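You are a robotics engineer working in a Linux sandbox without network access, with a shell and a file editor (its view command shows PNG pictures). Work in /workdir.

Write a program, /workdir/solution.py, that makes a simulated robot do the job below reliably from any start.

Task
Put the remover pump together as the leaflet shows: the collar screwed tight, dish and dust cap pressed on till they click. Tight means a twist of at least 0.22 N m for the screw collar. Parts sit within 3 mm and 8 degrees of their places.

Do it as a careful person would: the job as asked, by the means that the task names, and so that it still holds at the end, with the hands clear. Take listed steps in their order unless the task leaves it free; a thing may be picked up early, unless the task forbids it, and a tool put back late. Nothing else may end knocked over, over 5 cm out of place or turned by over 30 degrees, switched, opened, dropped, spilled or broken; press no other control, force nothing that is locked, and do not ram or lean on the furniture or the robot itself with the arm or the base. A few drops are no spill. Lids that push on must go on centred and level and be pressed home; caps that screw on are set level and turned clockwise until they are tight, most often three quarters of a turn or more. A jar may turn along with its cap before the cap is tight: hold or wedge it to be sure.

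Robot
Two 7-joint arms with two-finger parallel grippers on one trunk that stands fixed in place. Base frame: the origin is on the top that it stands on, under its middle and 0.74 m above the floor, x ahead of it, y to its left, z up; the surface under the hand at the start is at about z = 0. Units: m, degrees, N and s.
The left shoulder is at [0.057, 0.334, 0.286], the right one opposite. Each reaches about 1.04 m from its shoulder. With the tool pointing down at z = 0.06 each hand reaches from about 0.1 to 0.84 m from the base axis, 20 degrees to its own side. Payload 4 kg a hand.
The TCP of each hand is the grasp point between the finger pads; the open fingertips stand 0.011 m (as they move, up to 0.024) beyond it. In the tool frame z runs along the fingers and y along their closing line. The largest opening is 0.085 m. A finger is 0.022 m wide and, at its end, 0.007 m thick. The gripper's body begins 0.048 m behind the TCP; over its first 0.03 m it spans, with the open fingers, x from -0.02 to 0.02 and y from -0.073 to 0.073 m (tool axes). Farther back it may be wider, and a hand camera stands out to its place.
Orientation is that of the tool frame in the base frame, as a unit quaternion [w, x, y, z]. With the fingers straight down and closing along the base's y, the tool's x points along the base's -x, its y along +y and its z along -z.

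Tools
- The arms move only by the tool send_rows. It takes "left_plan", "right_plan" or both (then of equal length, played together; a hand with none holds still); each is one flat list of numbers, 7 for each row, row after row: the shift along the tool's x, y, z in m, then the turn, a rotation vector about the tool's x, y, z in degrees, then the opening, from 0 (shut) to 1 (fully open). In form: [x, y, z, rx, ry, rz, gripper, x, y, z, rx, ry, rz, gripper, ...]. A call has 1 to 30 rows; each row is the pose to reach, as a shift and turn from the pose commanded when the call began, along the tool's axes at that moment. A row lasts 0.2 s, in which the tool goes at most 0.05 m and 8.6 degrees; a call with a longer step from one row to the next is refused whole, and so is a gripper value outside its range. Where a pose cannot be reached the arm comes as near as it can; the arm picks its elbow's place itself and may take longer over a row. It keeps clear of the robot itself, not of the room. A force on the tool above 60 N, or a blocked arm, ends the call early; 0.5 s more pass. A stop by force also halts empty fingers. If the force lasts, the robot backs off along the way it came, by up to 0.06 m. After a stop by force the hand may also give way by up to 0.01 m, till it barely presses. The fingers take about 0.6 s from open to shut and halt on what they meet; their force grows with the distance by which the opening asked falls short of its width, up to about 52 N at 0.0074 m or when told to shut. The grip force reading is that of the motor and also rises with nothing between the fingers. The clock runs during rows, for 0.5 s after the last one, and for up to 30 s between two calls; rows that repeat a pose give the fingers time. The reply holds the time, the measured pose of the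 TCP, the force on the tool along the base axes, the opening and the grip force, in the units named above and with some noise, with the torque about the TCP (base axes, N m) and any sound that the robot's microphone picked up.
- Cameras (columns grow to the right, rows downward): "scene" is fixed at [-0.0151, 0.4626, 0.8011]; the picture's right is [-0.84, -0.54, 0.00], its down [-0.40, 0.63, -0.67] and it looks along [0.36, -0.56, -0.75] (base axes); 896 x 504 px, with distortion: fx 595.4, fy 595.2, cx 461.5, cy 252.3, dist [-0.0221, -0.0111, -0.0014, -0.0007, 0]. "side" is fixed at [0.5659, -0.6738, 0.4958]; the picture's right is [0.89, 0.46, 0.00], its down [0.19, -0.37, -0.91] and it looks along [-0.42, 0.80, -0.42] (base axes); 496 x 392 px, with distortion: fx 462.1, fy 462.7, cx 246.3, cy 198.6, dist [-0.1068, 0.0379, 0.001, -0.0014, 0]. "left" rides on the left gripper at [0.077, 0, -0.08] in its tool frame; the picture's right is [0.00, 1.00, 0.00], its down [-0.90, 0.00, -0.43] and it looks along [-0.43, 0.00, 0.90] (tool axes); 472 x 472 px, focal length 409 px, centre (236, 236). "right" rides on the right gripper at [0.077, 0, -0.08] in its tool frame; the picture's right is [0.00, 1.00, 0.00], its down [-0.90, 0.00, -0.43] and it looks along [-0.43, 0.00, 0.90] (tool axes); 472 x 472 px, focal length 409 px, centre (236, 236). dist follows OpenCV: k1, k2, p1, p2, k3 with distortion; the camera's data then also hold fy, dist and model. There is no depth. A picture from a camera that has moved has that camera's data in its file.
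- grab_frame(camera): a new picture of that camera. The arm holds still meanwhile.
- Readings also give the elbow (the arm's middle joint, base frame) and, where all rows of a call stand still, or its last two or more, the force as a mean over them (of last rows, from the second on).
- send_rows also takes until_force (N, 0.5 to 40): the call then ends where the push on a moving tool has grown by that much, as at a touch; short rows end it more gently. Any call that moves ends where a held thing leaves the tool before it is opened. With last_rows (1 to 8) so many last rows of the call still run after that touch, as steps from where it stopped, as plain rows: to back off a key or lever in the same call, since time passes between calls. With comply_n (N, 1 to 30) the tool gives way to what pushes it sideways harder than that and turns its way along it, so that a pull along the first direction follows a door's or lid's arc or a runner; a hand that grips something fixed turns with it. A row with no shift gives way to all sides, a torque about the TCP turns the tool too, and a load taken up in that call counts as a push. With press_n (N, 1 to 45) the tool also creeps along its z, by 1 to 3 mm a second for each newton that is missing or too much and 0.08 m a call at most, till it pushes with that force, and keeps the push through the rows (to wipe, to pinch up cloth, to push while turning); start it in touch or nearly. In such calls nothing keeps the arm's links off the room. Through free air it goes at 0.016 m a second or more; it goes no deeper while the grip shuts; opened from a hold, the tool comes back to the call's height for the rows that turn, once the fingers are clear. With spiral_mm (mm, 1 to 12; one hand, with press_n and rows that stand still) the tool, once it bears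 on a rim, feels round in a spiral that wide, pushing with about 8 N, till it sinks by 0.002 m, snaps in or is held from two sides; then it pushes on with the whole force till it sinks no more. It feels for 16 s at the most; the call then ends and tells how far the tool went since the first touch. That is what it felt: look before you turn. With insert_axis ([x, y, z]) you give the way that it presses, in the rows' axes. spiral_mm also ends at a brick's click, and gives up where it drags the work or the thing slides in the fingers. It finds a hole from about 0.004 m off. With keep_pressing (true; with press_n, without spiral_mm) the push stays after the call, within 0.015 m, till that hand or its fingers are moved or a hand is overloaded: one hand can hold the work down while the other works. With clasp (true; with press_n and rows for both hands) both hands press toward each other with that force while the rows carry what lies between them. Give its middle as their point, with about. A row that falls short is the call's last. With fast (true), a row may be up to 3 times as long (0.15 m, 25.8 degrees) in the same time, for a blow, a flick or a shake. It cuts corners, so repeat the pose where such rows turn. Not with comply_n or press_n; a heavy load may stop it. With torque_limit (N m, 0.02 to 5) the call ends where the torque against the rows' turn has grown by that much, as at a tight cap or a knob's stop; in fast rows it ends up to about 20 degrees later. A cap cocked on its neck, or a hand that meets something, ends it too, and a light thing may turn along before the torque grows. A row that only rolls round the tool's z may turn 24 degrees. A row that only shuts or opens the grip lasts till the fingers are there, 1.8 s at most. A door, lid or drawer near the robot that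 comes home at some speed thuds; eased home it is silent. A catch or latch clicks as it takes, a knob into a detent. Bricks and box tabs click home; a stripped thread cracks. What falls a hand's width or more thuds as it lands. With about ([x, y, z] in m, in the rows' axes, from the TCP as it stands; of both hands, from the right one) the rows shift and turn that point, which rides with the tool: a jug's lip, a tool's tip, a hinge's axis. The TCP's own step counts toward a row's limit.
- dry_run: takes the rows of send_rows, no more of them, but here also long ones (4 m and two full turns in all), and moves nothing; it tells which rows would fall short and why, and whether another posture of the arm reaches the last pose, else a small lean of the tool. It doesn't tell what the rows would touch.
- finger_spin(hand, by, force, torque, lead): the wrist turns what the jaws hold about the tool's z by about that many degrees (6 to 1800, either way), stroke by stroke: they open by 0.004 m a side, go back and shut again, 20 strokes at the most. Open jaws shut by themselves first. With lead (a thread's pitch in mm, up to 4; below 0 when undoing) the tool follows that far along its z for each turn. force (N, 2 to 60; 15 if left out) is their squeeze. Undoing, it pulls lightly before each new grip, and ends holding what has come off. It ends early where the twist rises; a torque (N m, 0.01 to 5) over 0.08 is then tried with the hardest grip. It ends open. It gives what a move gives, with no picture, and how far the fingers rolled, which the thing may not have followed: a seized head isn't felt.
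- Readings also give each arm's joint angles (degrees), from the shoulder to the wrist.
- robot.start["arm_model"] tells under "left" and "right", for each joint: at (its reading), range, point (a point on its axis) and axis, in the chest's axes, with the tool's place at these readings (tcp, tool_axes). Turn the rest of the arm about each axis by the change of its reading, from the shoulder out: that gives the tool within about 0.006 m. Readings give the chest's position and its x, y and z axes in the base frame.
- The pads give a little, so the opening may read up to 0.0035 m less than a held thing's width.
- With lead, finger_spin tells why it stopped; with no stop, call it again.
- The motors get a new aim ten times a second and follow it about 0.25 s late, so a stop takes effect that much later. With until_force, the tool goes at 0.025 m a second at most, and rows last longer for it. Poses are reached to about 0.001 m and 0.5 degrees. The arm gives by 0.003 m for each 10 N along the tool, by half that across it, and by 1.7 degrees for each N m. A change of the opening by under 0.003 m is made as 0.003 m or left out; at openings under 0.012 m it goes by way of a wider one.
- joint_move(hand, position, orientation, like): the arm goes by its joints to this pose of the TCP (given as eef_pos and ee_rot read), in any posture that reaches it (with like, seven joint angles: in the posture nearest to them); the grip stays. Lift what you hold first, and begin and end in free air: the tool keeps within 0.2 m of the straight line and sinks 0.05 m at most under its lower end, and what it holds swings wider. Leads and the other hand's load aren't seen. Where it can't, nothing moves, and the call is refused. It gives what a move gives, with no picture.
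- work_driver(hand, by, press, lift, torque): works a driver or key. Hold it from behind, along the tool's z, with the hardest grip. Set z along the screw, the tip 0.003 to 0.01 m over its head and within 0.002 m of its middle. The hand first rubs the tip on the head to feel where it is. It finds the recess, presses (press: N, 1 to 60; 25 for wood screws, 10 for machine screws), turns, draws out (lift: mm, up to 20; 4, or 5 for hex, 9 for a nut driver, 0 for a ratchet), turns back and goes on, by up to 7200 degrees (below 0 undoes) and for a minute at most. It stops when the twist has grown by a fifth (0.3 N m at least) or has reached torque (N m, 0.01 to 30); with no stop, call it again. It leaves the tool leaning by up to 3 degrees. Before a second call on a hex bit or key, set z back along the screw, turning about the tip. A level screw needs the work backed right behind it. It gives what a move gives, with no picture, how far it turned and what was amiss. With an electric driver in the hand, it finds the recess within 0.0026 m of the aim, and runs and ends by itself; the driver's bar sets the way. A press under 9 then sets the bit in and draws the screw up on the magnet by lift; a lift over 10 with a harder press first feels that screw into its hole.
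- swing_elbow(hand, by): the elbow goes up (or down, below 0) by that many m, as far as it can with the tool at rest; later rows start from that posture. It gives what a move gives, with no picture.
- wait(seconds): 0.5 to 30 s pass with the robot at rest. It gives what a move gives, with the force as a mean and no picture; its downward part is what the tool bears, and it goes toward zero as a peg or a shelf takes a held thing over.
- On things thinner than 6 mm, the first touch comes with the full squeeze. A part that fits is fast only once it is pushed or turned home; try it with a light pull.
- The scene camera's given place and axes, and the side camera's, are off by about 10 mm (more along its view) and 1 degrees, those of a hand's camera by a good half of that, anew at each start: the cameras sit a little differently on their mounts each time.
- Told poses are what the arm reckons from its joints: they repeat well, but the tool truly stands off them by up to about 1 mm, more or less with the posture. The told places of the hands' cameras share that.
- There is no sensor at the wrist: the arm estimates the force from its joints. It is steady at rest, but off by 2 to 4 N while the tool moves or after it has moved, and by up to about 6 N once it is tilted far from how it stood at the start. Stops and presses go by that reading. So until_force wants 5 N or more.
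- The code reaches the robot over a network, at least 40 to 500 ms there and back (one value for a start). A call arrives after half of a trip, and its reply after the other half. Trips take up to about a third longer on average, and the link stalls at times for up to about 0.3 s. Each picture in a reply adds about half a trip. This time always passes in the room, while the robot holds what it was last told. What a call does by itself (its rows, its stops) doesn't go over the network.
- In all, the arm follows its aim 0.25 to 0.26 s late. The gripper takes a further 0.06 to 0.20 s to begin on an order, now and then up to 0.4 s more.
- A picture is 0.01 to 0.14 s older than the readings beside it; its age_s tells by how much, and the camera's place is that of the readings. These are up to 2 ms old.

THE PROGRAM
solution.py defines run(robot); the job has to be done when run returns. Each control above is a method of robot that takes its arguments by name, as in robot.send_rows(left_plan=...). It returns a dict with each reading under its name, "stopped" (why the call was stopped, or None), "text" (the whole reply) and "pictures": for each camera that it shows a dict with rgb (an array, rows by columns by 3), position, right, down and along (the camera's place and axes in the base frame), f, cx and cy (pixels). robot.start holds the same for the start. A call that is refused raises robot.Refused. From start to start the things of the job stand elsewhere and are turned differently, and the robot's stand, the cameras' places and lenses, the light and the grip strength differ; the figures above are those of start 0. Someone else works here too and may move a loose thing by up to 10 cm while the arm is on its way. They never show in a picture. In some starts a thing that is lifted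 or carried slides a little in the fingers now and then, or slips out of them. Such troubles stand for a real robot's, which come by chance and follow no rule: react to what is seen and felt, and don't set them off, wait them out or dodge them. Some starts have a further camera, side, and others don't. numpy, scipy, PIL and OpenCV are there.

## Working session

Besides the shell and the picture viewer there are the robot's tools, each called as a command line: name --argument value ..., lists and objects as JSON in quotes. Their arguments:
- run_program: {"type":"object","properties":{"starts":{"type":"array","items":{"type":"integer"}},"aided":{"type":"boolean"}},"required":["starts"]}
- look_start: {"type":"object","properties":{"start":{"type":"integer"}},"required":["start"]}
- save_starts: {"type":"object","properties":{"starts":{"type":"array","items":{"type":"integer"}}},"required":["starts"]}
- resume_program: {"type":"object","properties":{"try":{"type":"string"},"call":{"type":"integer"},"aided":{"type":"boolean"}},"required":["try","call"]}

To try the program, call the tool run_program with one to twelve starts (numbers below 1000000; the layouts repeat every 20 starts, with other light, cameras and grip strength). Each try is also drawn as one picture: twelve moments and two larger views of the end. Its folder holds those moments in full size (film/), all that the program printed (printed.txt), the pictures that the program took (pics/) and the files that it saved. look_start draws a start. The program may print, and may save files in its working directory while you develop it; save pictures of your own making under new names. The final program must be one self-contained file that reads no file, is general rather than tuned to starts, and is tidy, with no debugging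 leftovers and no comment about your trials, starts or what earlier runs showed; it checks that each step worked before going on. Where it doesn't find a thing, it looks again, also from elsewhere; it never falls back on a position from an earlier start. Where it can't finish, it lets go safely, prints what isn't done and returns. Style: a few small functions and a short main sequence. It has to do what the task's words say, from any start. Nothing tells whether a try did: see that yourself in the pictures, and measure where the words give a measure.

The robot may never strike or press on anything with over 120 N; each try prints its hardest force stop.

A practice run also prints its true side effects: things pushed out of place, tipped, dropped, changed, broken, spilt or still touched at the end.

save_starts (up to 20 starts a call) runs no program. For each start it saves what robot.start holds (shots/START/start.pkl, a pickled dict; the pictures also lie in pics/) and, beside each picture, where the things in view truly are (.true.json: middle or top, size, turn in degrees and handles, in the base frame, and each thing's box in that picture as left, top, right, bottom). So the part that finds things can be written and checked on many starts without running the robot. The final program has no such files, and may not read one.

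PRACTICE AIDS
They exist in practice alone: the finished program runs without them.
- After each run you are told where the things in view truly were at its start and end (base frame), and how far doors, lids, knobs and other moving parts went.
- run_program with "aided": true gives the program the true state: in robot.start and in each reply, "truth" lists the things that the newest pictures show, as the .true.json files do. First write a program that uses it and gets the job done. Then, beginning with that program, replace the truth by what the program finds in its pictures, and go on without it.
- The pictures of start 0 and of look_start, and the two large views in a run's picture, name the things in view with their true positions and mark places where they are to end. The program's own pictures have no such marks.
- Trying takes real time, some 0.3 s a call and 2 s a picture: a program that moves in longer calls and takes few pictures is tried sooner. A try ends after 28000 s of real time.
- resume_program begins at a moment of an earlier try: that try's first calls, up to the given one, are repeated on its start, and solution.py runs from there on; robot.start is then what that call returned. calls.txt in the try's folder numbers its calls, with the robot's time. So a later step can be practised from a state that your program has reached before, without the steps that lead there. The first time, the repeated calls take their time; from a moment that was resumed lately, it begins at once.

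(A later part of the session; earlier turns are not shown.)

run_program --starts '[21,23,26,27,28,29,30,33,36,37]' --aided true

```text
start 21: the program ran to its end; ended at 50 s after 28 calls; force stops 0; side effects: none; picture: runs/022_start21/film.png
truly, at the start (base frame, m): neck seal middle [0.243, 0.163, 0.02], turned -84.0 degrees; pump barrel middle [0.405, 0.122, 0.015], turned 47.0 degrees; coil spring middle [0.297, 0.127, 0.024], turned -141.0 degrees; pump plunger middle [0.27, 0.345, 0.016], turned 125.0 degrees; screw collar middle [0.412, -0.034, 0.02], turned -146.0 degrees; pump dish middle [0.259, -0.016, 0.018], turned -84.0 degrees; dust cap middle [0.328, -0.04, 0.03], turned -23.0 degrees; remover pump leaflet middle [0.56, 0.106, 0.133], turned -84.0 degrees; pump bottle middle [0.332, 0.082, 0.051], turned -84.0 degrees; small work board middle [0.292, 0.078, 0.037], turned -84.0 degrees; wrapping paper pack middle [0.536, 0.535, 0.016], turned -81.0 degrees
truly, at the end (base frame, m): neck seal middle [0.243, 0.163, 0.02], turned -84.0 degrees; pump barrel middle [0.405, 0.122, 0.015], turned 47.0 degrees; coil spring middle [0.297, 0.127, 0.024], turned -141.0 degrees; pump plunger middle [0.27, 0.345, 0.016], turned 125.0 degrees; screw collar middle [0.412, -0.034, 0.02], turned -146.0 degrees; pump dish middle [0.259, -0.016, 0.018], turned -84.0 degrees; dust cap middle [0.328, -0.04, 0.03], turned -23.0 degrees; hand towel middle [0.37, -0.814, 0.15], its own corners [[0.267, -1.042, 0.142], [0.275, -1.04, 0.148], [0.28, -1.043, 0.154], [0.271, -1.025, 0.16]], 26% lying open; purple shorts middle [0.219, 0.622, 0.038], its own corners (two of the hem, then the upper outer ends) [[0.214, 0.575, 0.005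], [0.343, 0.598, 0.005], [0.33, 0.702, 0.01], [0.18, 0.712, 0.006]], the middle of its top edge [0.292, 0.65, 0.005], 18% lying open; washing tub middle [0.239, 0.63, 0.043], turned 6.0 degrees; wrapping paper pack middle [0.536, 0.535, 0.016], turned -81.0 degrees

start 23: the program ran to its end; ended at 57 s after 28 calls; force stops 0; side effects: none; picture: runs/022_start23/film.png
truly, at the start (base frame, m): neck seal middle [0.257, 0.152, 0.02], turned -84.0 degrees; pump barrel middle [0.402, -0.085, 0.021], turned 14.0 degrees; coil spring middle [0.277, 0.112, 0.024], turned 43.0 degrees; pump plunger middle [0.378, 0.326, 0.016], turned 50.0 degrees; screw collar middle [0.433, -0.017, 0.015], turned 54.0 degrees; pump dish middle [0.286, 0.007, 0.018], turned -111.0 degrees; dust cap middle [0.31, -0.064, 0.03], turned -70.0 degrees; pump bottle middle [0.346, 0.071, 0.051], turned -84.0 degrees; remover pump leaflet middle [0.569, 0.071, 0.133], turned -83.0 degrees; small work board middle [0.306, 0.067, 0.037], turned -84.0 degrees
truly, at the end (base frame, m): neck seal middle [0.257, 0.152, 0.02], turned -84.0 degrees; pump barrel middle [0.402, -0.085, 0.021], turned 14.0 degrees; coil spring middle [0.277, 0.112, 0.024], turned 43.0 degrees; pump plunger middle [0.378, 0.326, 0.016], turned 50.0 degrees; screw collar middle [0.433, -0.017, 0.015], turned 54.0 degrees; pump dish middle [0.286, 0.007, 0.018], turned -111.0 degrees; dust cap middle [0.31, -0.064, 0.03], turned -70.0 degrees; hand towel middle [0.387, -0.824, 0.15], its own corners [[0.285, -1.053, 0.142], [0.294, -1.051, 0.148], [0.299, -1.054, 0.154], [0.289, -1.036, 0.16]], 26% lying open; purple shorts middle [0.231, 0.61, 0.038], its own corners (two of the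 hem, then the upper outer ends) [[0.226, 0.564, 0.005], [0.355, 0.587, 0.005], [0.341, 0.691, 0.01], [0.191, 0.7, 0.006]], the middle of its top edge [0.304, 0.639, 0.005], 18% lying open; washing tub middle [0.251, 0.619, 0.043], turned 6.0 degrees; wrapping paper pack middle [0.548, 0.525, 0.016], turned -81.0 degrees

start 26: the program ran to its end; ended at 51 s after 28 calls; force stops 0; side effects: none; picture: runs/022_start26/film.png
truly, at the start (base frame, m): neck seal middle [0.214, 0.128, 0.02], turned -97.0 degrees; pump barrel middle [0.379, 0.064, 0.011], turned -111.0 degrees; coil spring middle [0.347, 0.029, 0.006], turned -97.0 degrees; pump plunger middle [0.24, 0.246, 0.026], turned 104.0 degrees; screw collar middle [0.375, 0.139, 0.015], turned -138.0 degrees; pump dish middle [0.19, -0.05, 0.018], turned -97.0 degrees; dust cap middle [0.215, -0.173, 0.03], turned -118.0 degrees; remover pump leaflet middle [0.51, 0.002, 0.133], turned -97.0 degrees; pump bottle middle [0.282, 0.029, 0.051], turned -97.0 degrees; ribbon reel middle [0.497, -0.319, 0.015], turned -7.0 degrees; small work board middle [0.243, 0.034, 0.037], turned -97.0 degrees; wrapping paper pack middle [0.582, 0.426, 0.016], turned -94.0 degrees
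truly, at the end (base frame, m): neck seal middle [0.214, 0.128, 0.02], turned -97.0 degrees; pump barrel middle [0.379, 0.064, 0.011], turned -111.0 degrees; coil spring middle [0.347, 0.029, 0.006], turned -97.0 degrees; pump plunger middle [0.24, 0.246, 0.026], turned 104.0 degrees; screw collar middle [0.375, 0.139, 0.015], turned -138.0 degrees; pump dish middle [0.19, -0.05, 0.018], turned -97.0 degrees; dust cap middle [0.215, -0.173, 0.03], turned -118.0 degrees; purple shorts middle [0.293, 0.581, 0.038], its own corners (two of the hem, then the upper outer ends) [[0.277, 0.537, 0.005], [0.408, 0.53, 0.005], [0.419, 0.634, 0.01], [0.275, 0.677, 0.006]], the middle of its top edge [0.371, 0.592, 0.005], 18% lying open; washing tub middle [0.315, 0.585, 0.043], turned -7.0 degrees; hand towel middle [0.12, -0.852, 0.15], its own corners [[-0.032, -1.052, 0.142], [-0.023, -1.052, 0.148], [-0.019, -1.055, 0.154], [-0.024, -1.036, 0.16]], 26% lying open; ribbon reel middle [0.441, -0.443, 0.015], turned -7.0 degrees

start 27: the program ran to its end; ended at 57 s after 28 calls; force stops 0; side effects: none; picture: runs/022_start27/film.png
truly, at the start (base frame, m): neck seal middle [0.232, 0.141, 0.02], turned -89.0 degrees; pump barrel middle [0.394, 0.228, 0.015], turned 60.0 degrees; coil spring middle [0.356, 0.136, 0.024], turned -123.0 degrees; pump plunger middle [0.235, 0.079, 0.026], turned 78.0 degrees; screw collar middle [0.353, -0.029, 0.025], turned 39.0 degrees; pump dish middle [0.24, 0.025, 0.018], turned 29.0 degrees; dust cap middle [0.271, -0.163, 0.03], turned -104.0 degrees; remover pump leaflet middle [0.543, 0.055, 0.133], turned -89.0 degrees; ribbon reel middle [0.572, -0.265, 0.015], turned 1.0 degrees; ribbon reel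 middle [0.534, -0.396, 0.015], turned 1.0 degrees; pump bottle middle [0.313, 0.052, 0.051], turned -89.0 degrees; wrapping paper pack middle [0.558, 0.485, 0.016], turned -86.0 degrees; small work board middle [0.273, 0.051, 0.037], turned -89.0 degrees
truly, at the end (base frame, m): neck seal middle [0.232, 0.141, 0.02], turned -89.0 degrees; pump barrel middle [0.394, 0.228, 0.015], turned 60.0 degrees; coil spring middle [0.356, 0.136, 0.024], turned -123.0 degrees; pump plunger middle [0.235, 0.079, 0.026], turned 78.0 degrees; screw collar middle [0.353, -0.029, 0.025], turned 39.0 degrees; pump dish middle [0.24, 0.025, 0.018], turned 29.0 degrees; dust cap middle [0.271, -0.163, 0.03], turned -104.0 degrees; hand towel middle [0.269, -0.843, 0.15], its own corners [[0.145, -1.062, 0.142], [0.154, -1.06, 0.148], [0.159, -1.063, 0.154], [0.151, -1.045, 0.16]], 26% lying open; purple shorts middle [0.251, 0.6, 0.038], its own corners (two of the hem, then the upper outer ends) [[0.241, 0.554, 0.005], [0.371, 0.565, 0.005], [0.368, 0.669, 0.01], [0.22, 0.693, 0.006]], the middle of its top edge [0.326, 0.621, 0.005], 18% lying open; washing tub middle [0.272, 0.606, 0.043], turned 1.0 degrees; wrapping paper pack middle [0.558, 0.485, 0.016], turned -86.0 degrees

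start 28: the program ran to its end; ended at 67 s after 28 calls; force stops 0; side effects: none; picture: runs/022_start28/film.png
truly, at the start (base frame, m): neck seal middle [0.197, 0.15, 0.02], turned -96.0 degrees; pump barrel middle [0.278, 0.266, 0.02], turned -69.0 degrees; coil spring middle [0.281, 0.197, 0.024], turned 40.0 degrees; pump plunger middle [0.226, 0.315, 0.006], turned -174.0 degrees; screw collar middle [0.249, -0.015, 0.025], turned 171.0 degrees; pump dish middle [0.212, -0.195, 0.008], turned 2.0 degrees; dust cap middle [0.201, -0.082, 0.03], turned -118.0 degrees; remover pump leaflet middle [0.457, 0.016, 0.133], turned -99.0 degrees; pump bottle middle [0.267, 0.052, 0.051], turned -96.0 degrees; small work board middle [0.227, 0.056, 0.037], turned -96.0 degrees; wrapping paper pack middle [0.563, 0.452, 0.016], turned -93.0 degrees
truly, at the end (base frame, m): neck seal middle [0.197, 0.15, 0.02], turned -96.0 degrees; pump barrel middle [0.278, 0.266, 0.02], turned -69.0 degrees; coil spring middle [0.281, 0.197, 0.024], turned 40.0 degrees; pump plunger middle [0.226, 0.315, 0.006], turned -174.0 degrees; screw collar middle [0.249, -0.015, 0.025], turned 171.0 degrees; pump dish middle [0.212, -0.195, 0.008], turned 2.0 degrees; dust cap middle [0.201, -0.082, 0.03], turned -118.0 degrees; purple shorts middle [0.272, 0.603, 0.038], its own corners (two of the hem, then the upper outer ends) [[0.256, 0.56, 0.005], [0.387, 0.554, 0.005], [0.397, 0.658, 0.01], [0.252, 0.7, 0.006]], the middle of its top edge [0.349, 0.615, 0.005], 18% lying open; washing tub middle [0.293, 0.608, 0.043], turned -6.0 degrees; hand towel middle [0.114, -0.831, 0.15], its own corners [[-0.035, -1.033, 0.142], [-0.026, -1.032, 0.148], [-0.022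, -1.036, 0.154], [-0.027, -1.017, 0.16]], 26% lying open; ribbon reel middle [0.431, -0.419, 0.015], turned -6.0 degrees; wrapping paper pack middle [0.563, 0.452, 0.016], turned -93.0 degrees

start 29: the program ran to its end; ended at 55 s after 28 calls; force stops 0; side effects: none; picture: runs/022_start29/film.png
truly, at the start (base frame, m): neck seal middle [0.233, 0.039, 0.02], turned -89.0 degrees; pump barrel middle [0.343, 0.126, 0.021], turned 3.0 degrees; coil spring middle [0.401, -0.022, 0.014], turned -75.0 degrees; pump plunger middle [0.262, 0.211, 0.016], turned 55.0 degrees; screw collar middle [0.395, -0.164, 0.015], turned -141.0 degrees; pump dish middle [0.272, -0.296, 0.012], turned -110.0 degrees; dust cap middle [0.252, -0.18, 0.03], turned 146.0 degrees; remover pump leaflet middle [0.544, -0.048, 0.133], turned -89.0 degrees; pump bottle middle [0.314, -0.05, 0.051], turned -89.0 degrees; small work board middle [0.274, -0.05, 0.037], turned -89.0 degrees; ribbon reel middle [0.573, -0.367, 0.015], turned 1.0 degrees
truly, at the end (base frame, m): neck seal middle [0.233, 0.039, 0.02], turned -89.0 degrees; pump barrel middle [0.343, 0.126, 0.021], turned 3.0 degrees; coil spring middle [0.401, -0.022, 0.014], turned -75.0 degrees; pump plunger middle [0.262, 0.211, 0.016], turned 55.0 degrees; screw collar middle [0.395, -0.164, 0.015], turned -141.0 degrees; pump dish middle [0.272, -0.296, 0.012], turned -110.0 degrees; dust cap middle [0.252, -0.18, 0.03], turned 146.0 degrees; purple shorts middle [0.253, 0.498, 0.038], its own corners (two of the hem, then the upper outer ends) [[0.243, 0.453, 0.005], [0.374, 0.463, 0.005], [0.371, 0.567, 0.01], [0.222, 0.591, 0.006]], the middle of its top edge [0.329, 0.519, 0.005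], 18% lying open; washing tub middle [0.274, 0.505, 0.043], turned 1.0 degrees; hand towel middle [0.268, -0.945, 0.15], its own corners [[0.144, -1.163, 0.142], [0.153, -1.162, 0.148], [0.157, -1.165, 0.154], [0.15, -1.146, 0.16]], 26% lying open; ribbon reel middle [0.534, -0.498, 0.015], turned 1.0 degrees

start 30: the program ran to its end; ended at 56 s after 28 calls; force stops 0; side effects: none; picture: runs/022_start30/film.png
truly, at the start (base frame, m): neck seal middle [0.211, 0.048, 0.02], turned -91.0 degrees; pump barrel middle [0.34, 0.114, 0.019], turned 94.0 degrees; coil spring middle [0.382, -0.179, 0.014], turned 11.0 degrees; pump plunger middle [0.213, 0.128, 0.026], turned -91.0 degrees; screw collar middle [0.289, -0.139, 0.025], turned -91.0 degrees; pump dish middle [0.329, -0.277, 0.015], turned -64.0 degrees; dust cap middle [0.379, -0.121, 0.02], turned -80.0 degrees; remover pump leaflet middle [0.52, -0.047, 0.133], turned -91.0 degrees; pump bottle middle [0.29, -0.044, 0.051], turned -91.0 degrees; ribbon reel middle [0.54, -0.367, 0.015], turned -1.0 degrees; wrapping paper pack middle [0.546, 0.383, 0.016], turned -88.0 degrees; ribbon reel middle [0.498, -0.497, 0.015], turned -1.0 degrees; small work board middle [0.25, -0.043, 0.037], turned -91.0 degrees
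truly, at the end (base frame, m): neck seal middle [0.211, 0.048, 0.02], turned -91.0 degrees; pump barrel middle [0.34, 0.114, 0.019], turned 94.0 degrees; coil spring middle [0.382, -0.179, 0.014], turned 11.0 degrees; pump plunger middle [0.213, 0.128, 0.026], turned -91.0 degrees; screw collar middle [0.289, -0.139, 0.025], turned -91.0 degrees; pump dish middle [0.329, -0.277, 0.015], turned -64.0 degrees; dust cap middle [0.379, -0.121, 0.02], turned -80.0 degrees; purple shorts middle [0.243, 0.506, 0.038], its own corners (two of the hem, then the upper outer ends) [[0.231, 0.461, 0.005], [0.362, 0.468, 0.005], [0.362, 0.572, 0.01], [0.214, 0.6, 0.006]], the middle of its top edge [0.318, 0.525, 0.005], 18% lying open; washing tub middle [0.263, 0.512, 0.043], turned -1.0 degrees; hand towel middle [0.222, -0.937, 0.15], its own corners [[0.092, -1.152, 0.142], [0.101, -1.151, 0.148], [0.105, -1.154, 0.154], [0.098, -1.136, 0.16]], 26% lying open; ribbon reel middle [0.498, -0.497, 0.015], turned -1.0 degrees

start 33: the program ran to its end; ended at 57 s after 28 calls; force stops 0; side effects: none; picture: runs/022_start33/film.png
truly, at the start (base frame, m): neck seal middle [0.183, 0.057, 0.02], turned -96.0 degrees; pump barrel middle [0.289, 0.026, 0.019], turned -59.0 degrees; coil spring middle [0.202, -0.026, 0.024], turned 18.0 degrees; pump plunger middle [0.21, 0.221, 0.016], turned -134.0 degrees; screw collar middle [0.299, -0.132, 0.024], turned 151.0 degrees; pump dish middle [0.225, -0.3, 0.008], turned -2.0 degrees; dust cap middle [0.207, -0.164, 0.03], turned -162.0 degrees; remover pump leaflet middle [0.462, -0.06, 0.133], turned -101.0 degrees; pump bottle middle [0.254, -0.04, 0.051], turned -96.0 degrees; ribbon reel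 middle [0.475, -0.385, 0.015], turned -6.0 degrees; wrapping paper pack middle [0.546, 0.362, 0.016], turned -93.0 degrees; small work board middle [0.214, -0.036, 0.037], turned -96.0 degrees; ribbon reel middle [0.423, -0.51, 0.015], turned -6.0 degrees
truly, at the end (base frame, m): neck seal middle [0.183, 0.057, 0.02], turned -96.0 degrees; pump barrel middle [0.289, 0.026, 0.019], turned -59.0 degrees; coil spring middle [0.202, -0.026, 0.024], turned 18.0 degrees; pump plunger middle [0.21, 0.221, 0.016], turned -134.0 degrees; screw collar middle [0.299, -0.132, 0.024], turned 151.0 degrees; pump dish middle [0.225, -0.3, 0.008], turned -2.0 degrees; dust cap middle [0.207, -0.164, 0.03], turned -162.0 degrees; purple shorts middle [0.254, 0.511, 0.038], its own corners (two of the hem, then the upper outer ends) [[0.239, 0.467, 0.005], [0.37, 0.463, 0.005], [0.378, 0.567, 0.01], [0.234, 0.607, 0.006]], the middle of its top edge [0.331, 0.524, 0.005], 18% lying open; washing tub middle [0.275, 0.515, 0.043], turned -6.0 degrees; ribbon reel middle [0.423, -0.51, 0.015], turned -6.0 degrees; hand towel middle [0.109, -0.925, 0.15], its own corners [[-0.038, -1.128, 0.142], [-0.03, -1.128, 0.148], [-0.025, -1.131, 0.154], [-0.031, -1.112, 0.16]], 26% lying open; ribbon reel middle [0.475, -0.385, 0.015], turned -6.0 degrees

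start 36: the program ran to its end; ended at 57 s after 28 calls; force stops 0; side effects: none; picture: runs/022_start36/film.png
truly, at the start (base frame, m): neck seal middle [0.251, 0.131, 0.02], turned -88.0 degrees; pump barrel middle [0.387, -0.141, 0.019], turned -31.0 degrees; coil spring middle [0.283, 0.008, 0.024], turned 13.0 degrees; pump plunger middle [0.279, 0.307, 0.016], turned -84.0 degrees; screw collar middle [0.396, -0.022, 0.022], turned 111.0 degrees; pump dish middle [0.256, -0.049, 0.018], turned -88.0 degrees; dust cap middle [0.297, -0.177, 0.03], turned 95.0 degrees; remover pump leaflet middle [0.554, 0.107, 0.133], turned -86.0 degrees; pump bottle middle [0.334, 0.044, 0.051], turned -88.0 degrees; small work board middle [0.294, 0.043, 0.037], turned -88.0 degrees; ribbon reel middle [0.602, -0.265, 0.015], turned 2.0 degrees; ribbon reel middle [0.567, -0.397, 0.015], turned 2.0 degrees
truly, at the end (base frame, m): neck seal middle [0.251, 0.131, 0.02], turned -88.0 degrees; pump barrel middle [0.387, -0.141, 0.019], turned -31.0 degrees; coil spring middle [0.283, 0.008, 0.024], turned 13.0 degrees; pump plunger middle [0.279, 0.307, 0.016], turned -84.0 degrees; screw collar middle [0.396, -0.022, 0.022], turned 111.0 degrees; pump dish middle [0.256, -0.049, 0.018], turned -88.0 degrees; dust cap middle [0.297, -0.177, 0.03], turned 95.0 degrees; hand towel middle [0.315, -0.852, 0.15], its own corners [[0.198, -1.073, 0.142], [0.207, -1.072, 0.148], [0.211, -1.075, 0.154], [0.203, -1.057, 0.16]], 26% lying open; purple shorts middle [0.256, 0.59, 0.038], its own corners (two of the hem, then the upper outer ends) [[0.248, 0.545, 0.005], [0.378, 0.559, 0.005], [0.372, 0.663, 0.01], [0.223, 0.683, 0.006]], the middle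 of its top edge [0.331, 0.614, 0.005], 18% lying open; washing tub middle [0.277, 0.598, 0.043], turned 2.0 degrees; wrapping paper pack middle [0.567, 0.484, 0.016], turned -85.0 degrees

start 37: the program ran to its end; ended at 52 s after 28 calls; force stops 0; side effects: none; picture: runs/022_start37/film.png
truly, at the start (base frame, m): neck seal middle [0.188, 0.067, 0.02], turned -95.0 degrees; pump barrel middle [0.341, 0.001, 0.011], turned 148.0 degrees; coil spring middle [0.335, 0.094, 0.007], turned -99.0 degrees; pump plunger middle [0.275, 0.237, 0.006], turned 37.0 degrees; screw collar middle [0.288, -0.115, 0.025], turned -30.0 degrees; pump dish middle [0.165, -0.296, 0.008], turned 81.0 degrees; dust cap middle [0.262, -0.199, 0.03], turned 37.0 degrees; ribbon reel middle [0.489, -0.369, 0.015], turned -5.0 degrees; remover pump leaflet middle [0.49, -0.048, 0.133], turned -95.0 degrees; ribbon reel middle [0.439, -0.495, 0.015], turned -5.0 degrees; pump bottle middle [0.261, -0.03, 0.051], turned -95.0 degrees; wrapping paper pack middle [0.544, 0.379, 0.016], turned -92.0 degrees; small work board middle [0.221, -0.026, 0.037], turned -95.0 degrees
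truly, at the end (base frame, m): neck seal middle [0.188, 0.067, 0.02], turned -95.0 degrees; pump barrel middle [0.341, 0.001, 0.011], turned 148.0 degrees; coil spring middle [0.335, 0.094, 0.007], turned -99.0 degrees; pump plunger middle [0.275, 0.237, 0.006], turned 37.0 degrees; screw collar middle [0.288, -0.115, 0.025], turned -30.0 degrees; pump dish middle [0.165, -0.296, 0.008], turned 81.0 degrees; dust cap middle [0.262, -0.199, 0.03], turned 37.0 degrees; purple shorts middle [0.249, 0.522, 0.038], its own corners (two of the hem, then the upper outer ends) [[0.235, 0.477, 0.005], [0.366, 0.476, 0.005], [0.372, 0.58, 0.01], [0.227, 0.617, 0.006]], the middle of its top edge [0.326, 0.536, 0.005], 18% lying open; washing tub middle [0.27, 0.527, 0.043], turned -5.0 degrees; ribbon reel middle [0.439, -0.495, 0.015], turned -5.0 degrees; hand towel middle [0.134, -0.917, 0.15], its own corners [[-0.009, -1.123, 0.142], [0.0, -1.122, 0.148], [0.004, -1.126, 0.154], [-0.002, -1.107, 0.16]], 26% lying open
```

```bash
cd /workdir; ls runs | tail -10 | tr '\n' ' '; for s in 23 29 30; do grep -v picture runs/022_start$s/trace.txt | sed 's/ F=.*w=[^ ]* / /' | cut -c1-120 | head -$((s==23?22:5)); done
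```

```text
022_start21 022_start23 022_start26 022_start27 022_start28 022_start29 022_start30 022_start33 022_start36 022_start37 1 l t=1.0 p=[376.3 264.5 441.3]   q=[120 -24 73 81 24 104 137]
2 l t=9.4 p=[300.2 620.5 339.5]   q=[-52 9 -1 90 0 80 70]
3 r t=10.5 p=[355.3 -122.6 469.6]   q=[17 8 -21 67 3 103 141]
4 r t=14.9 p=[299.8 -620.1 340.4]   q=[-51 9 -1 90 0 80 70]
5 l t=18.0 p=[310.2 385.0 264.8]   q=[-49 6 -13 114 -19 75 133]
7 l t=19.7 p=[339.6 249.1 265.3]   q=[-34 3 -24 118 -25 66 111]
9 l t=21.6 p=[300.2 114.5 265.5]   q=[-19 -1 -37 122 -31 55 89]
11 l t=25.4 p=[270.4 49.7 200.1]   q=[11 21 -54 111 20 56 105]
13 l t=30.3 p=[334.4 50.1 200.0]   q=[35 19 -13 105 5 56 -34]
14 l t=31.3 p=[340.4 50.4 200.2]   q=[37 19 -9 104 3 56 -48]
16 l t=35.0 p=[299.5 621.6 339.7]   q=[-21 10 36 91 -6 81 77]
17 r t=38.0 p=[309.9 -384.7 265.1]   q=[-49 6 -12 114 -19 75 133]
19 r t=39.7 p=[339.7 -249.7 265.3]   q=[-33 2 -24 118 -25 66 111]
21 r t=42.1 p=[300.6 -116.1 264.2]   q=[-19 -1 -36 122 -31 55 90]
23 r t=46.7 p=[270.4 -50.0 200.5]   q=[11 21 -54 111 21 57 104]
25 r t=51.6 p=[334.2 -50.2 200.5]   q=[34 19 -13 105 5 56 -34]
26 r t=52.7 p=[339.8 -50.0 200.4]   q=[37 19 -10 104 3 56 -48]
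28 r t=56.5 p=[299.3 -620.7 339.3]   q=[-21 9 35 91 -6 81 78]
1 l t=1.0 p=[458.5 30.1 448.7]   q=[32 29 -9 42 4 109 140]
2 l t=5.6 p=[299.7 620.4 340.3]   q=[-52 9 -2 90 0 80 70]
3 r t=6.6 p=[374.7 -266.4 470.6]   q=[123 -25 71 75 26 110 136]
4 r t=15.1 p=[299.4 -620.1 339.9]   q=[-50 9 0 90 0 80 70]
5 l t=18.1 p=[309.9 384.8 265.2]   q=[-49 6 -13 114 -19 75 133]
1 l t=1.0 p=[535.7 87.0 387.4]   q=[15 34 -27 46 15 101 144]
2 l t=5.6 p=[299.7 620.2 340.6]   q=[-52 9 -2 90 0 80 70]
3 r t=6.6 p=[357.5 -288.3 443.7]   q=[113 -27 64 84 25 106 136]
4 r t=14.8 p=[299.9 -620.0 339.7]   q=[-50 8 0 90 0 80 70]
5 l t=17.8 p=[309.7 384.7 264.6]   q=[-49 6 -13 114 -19 75 133]
```

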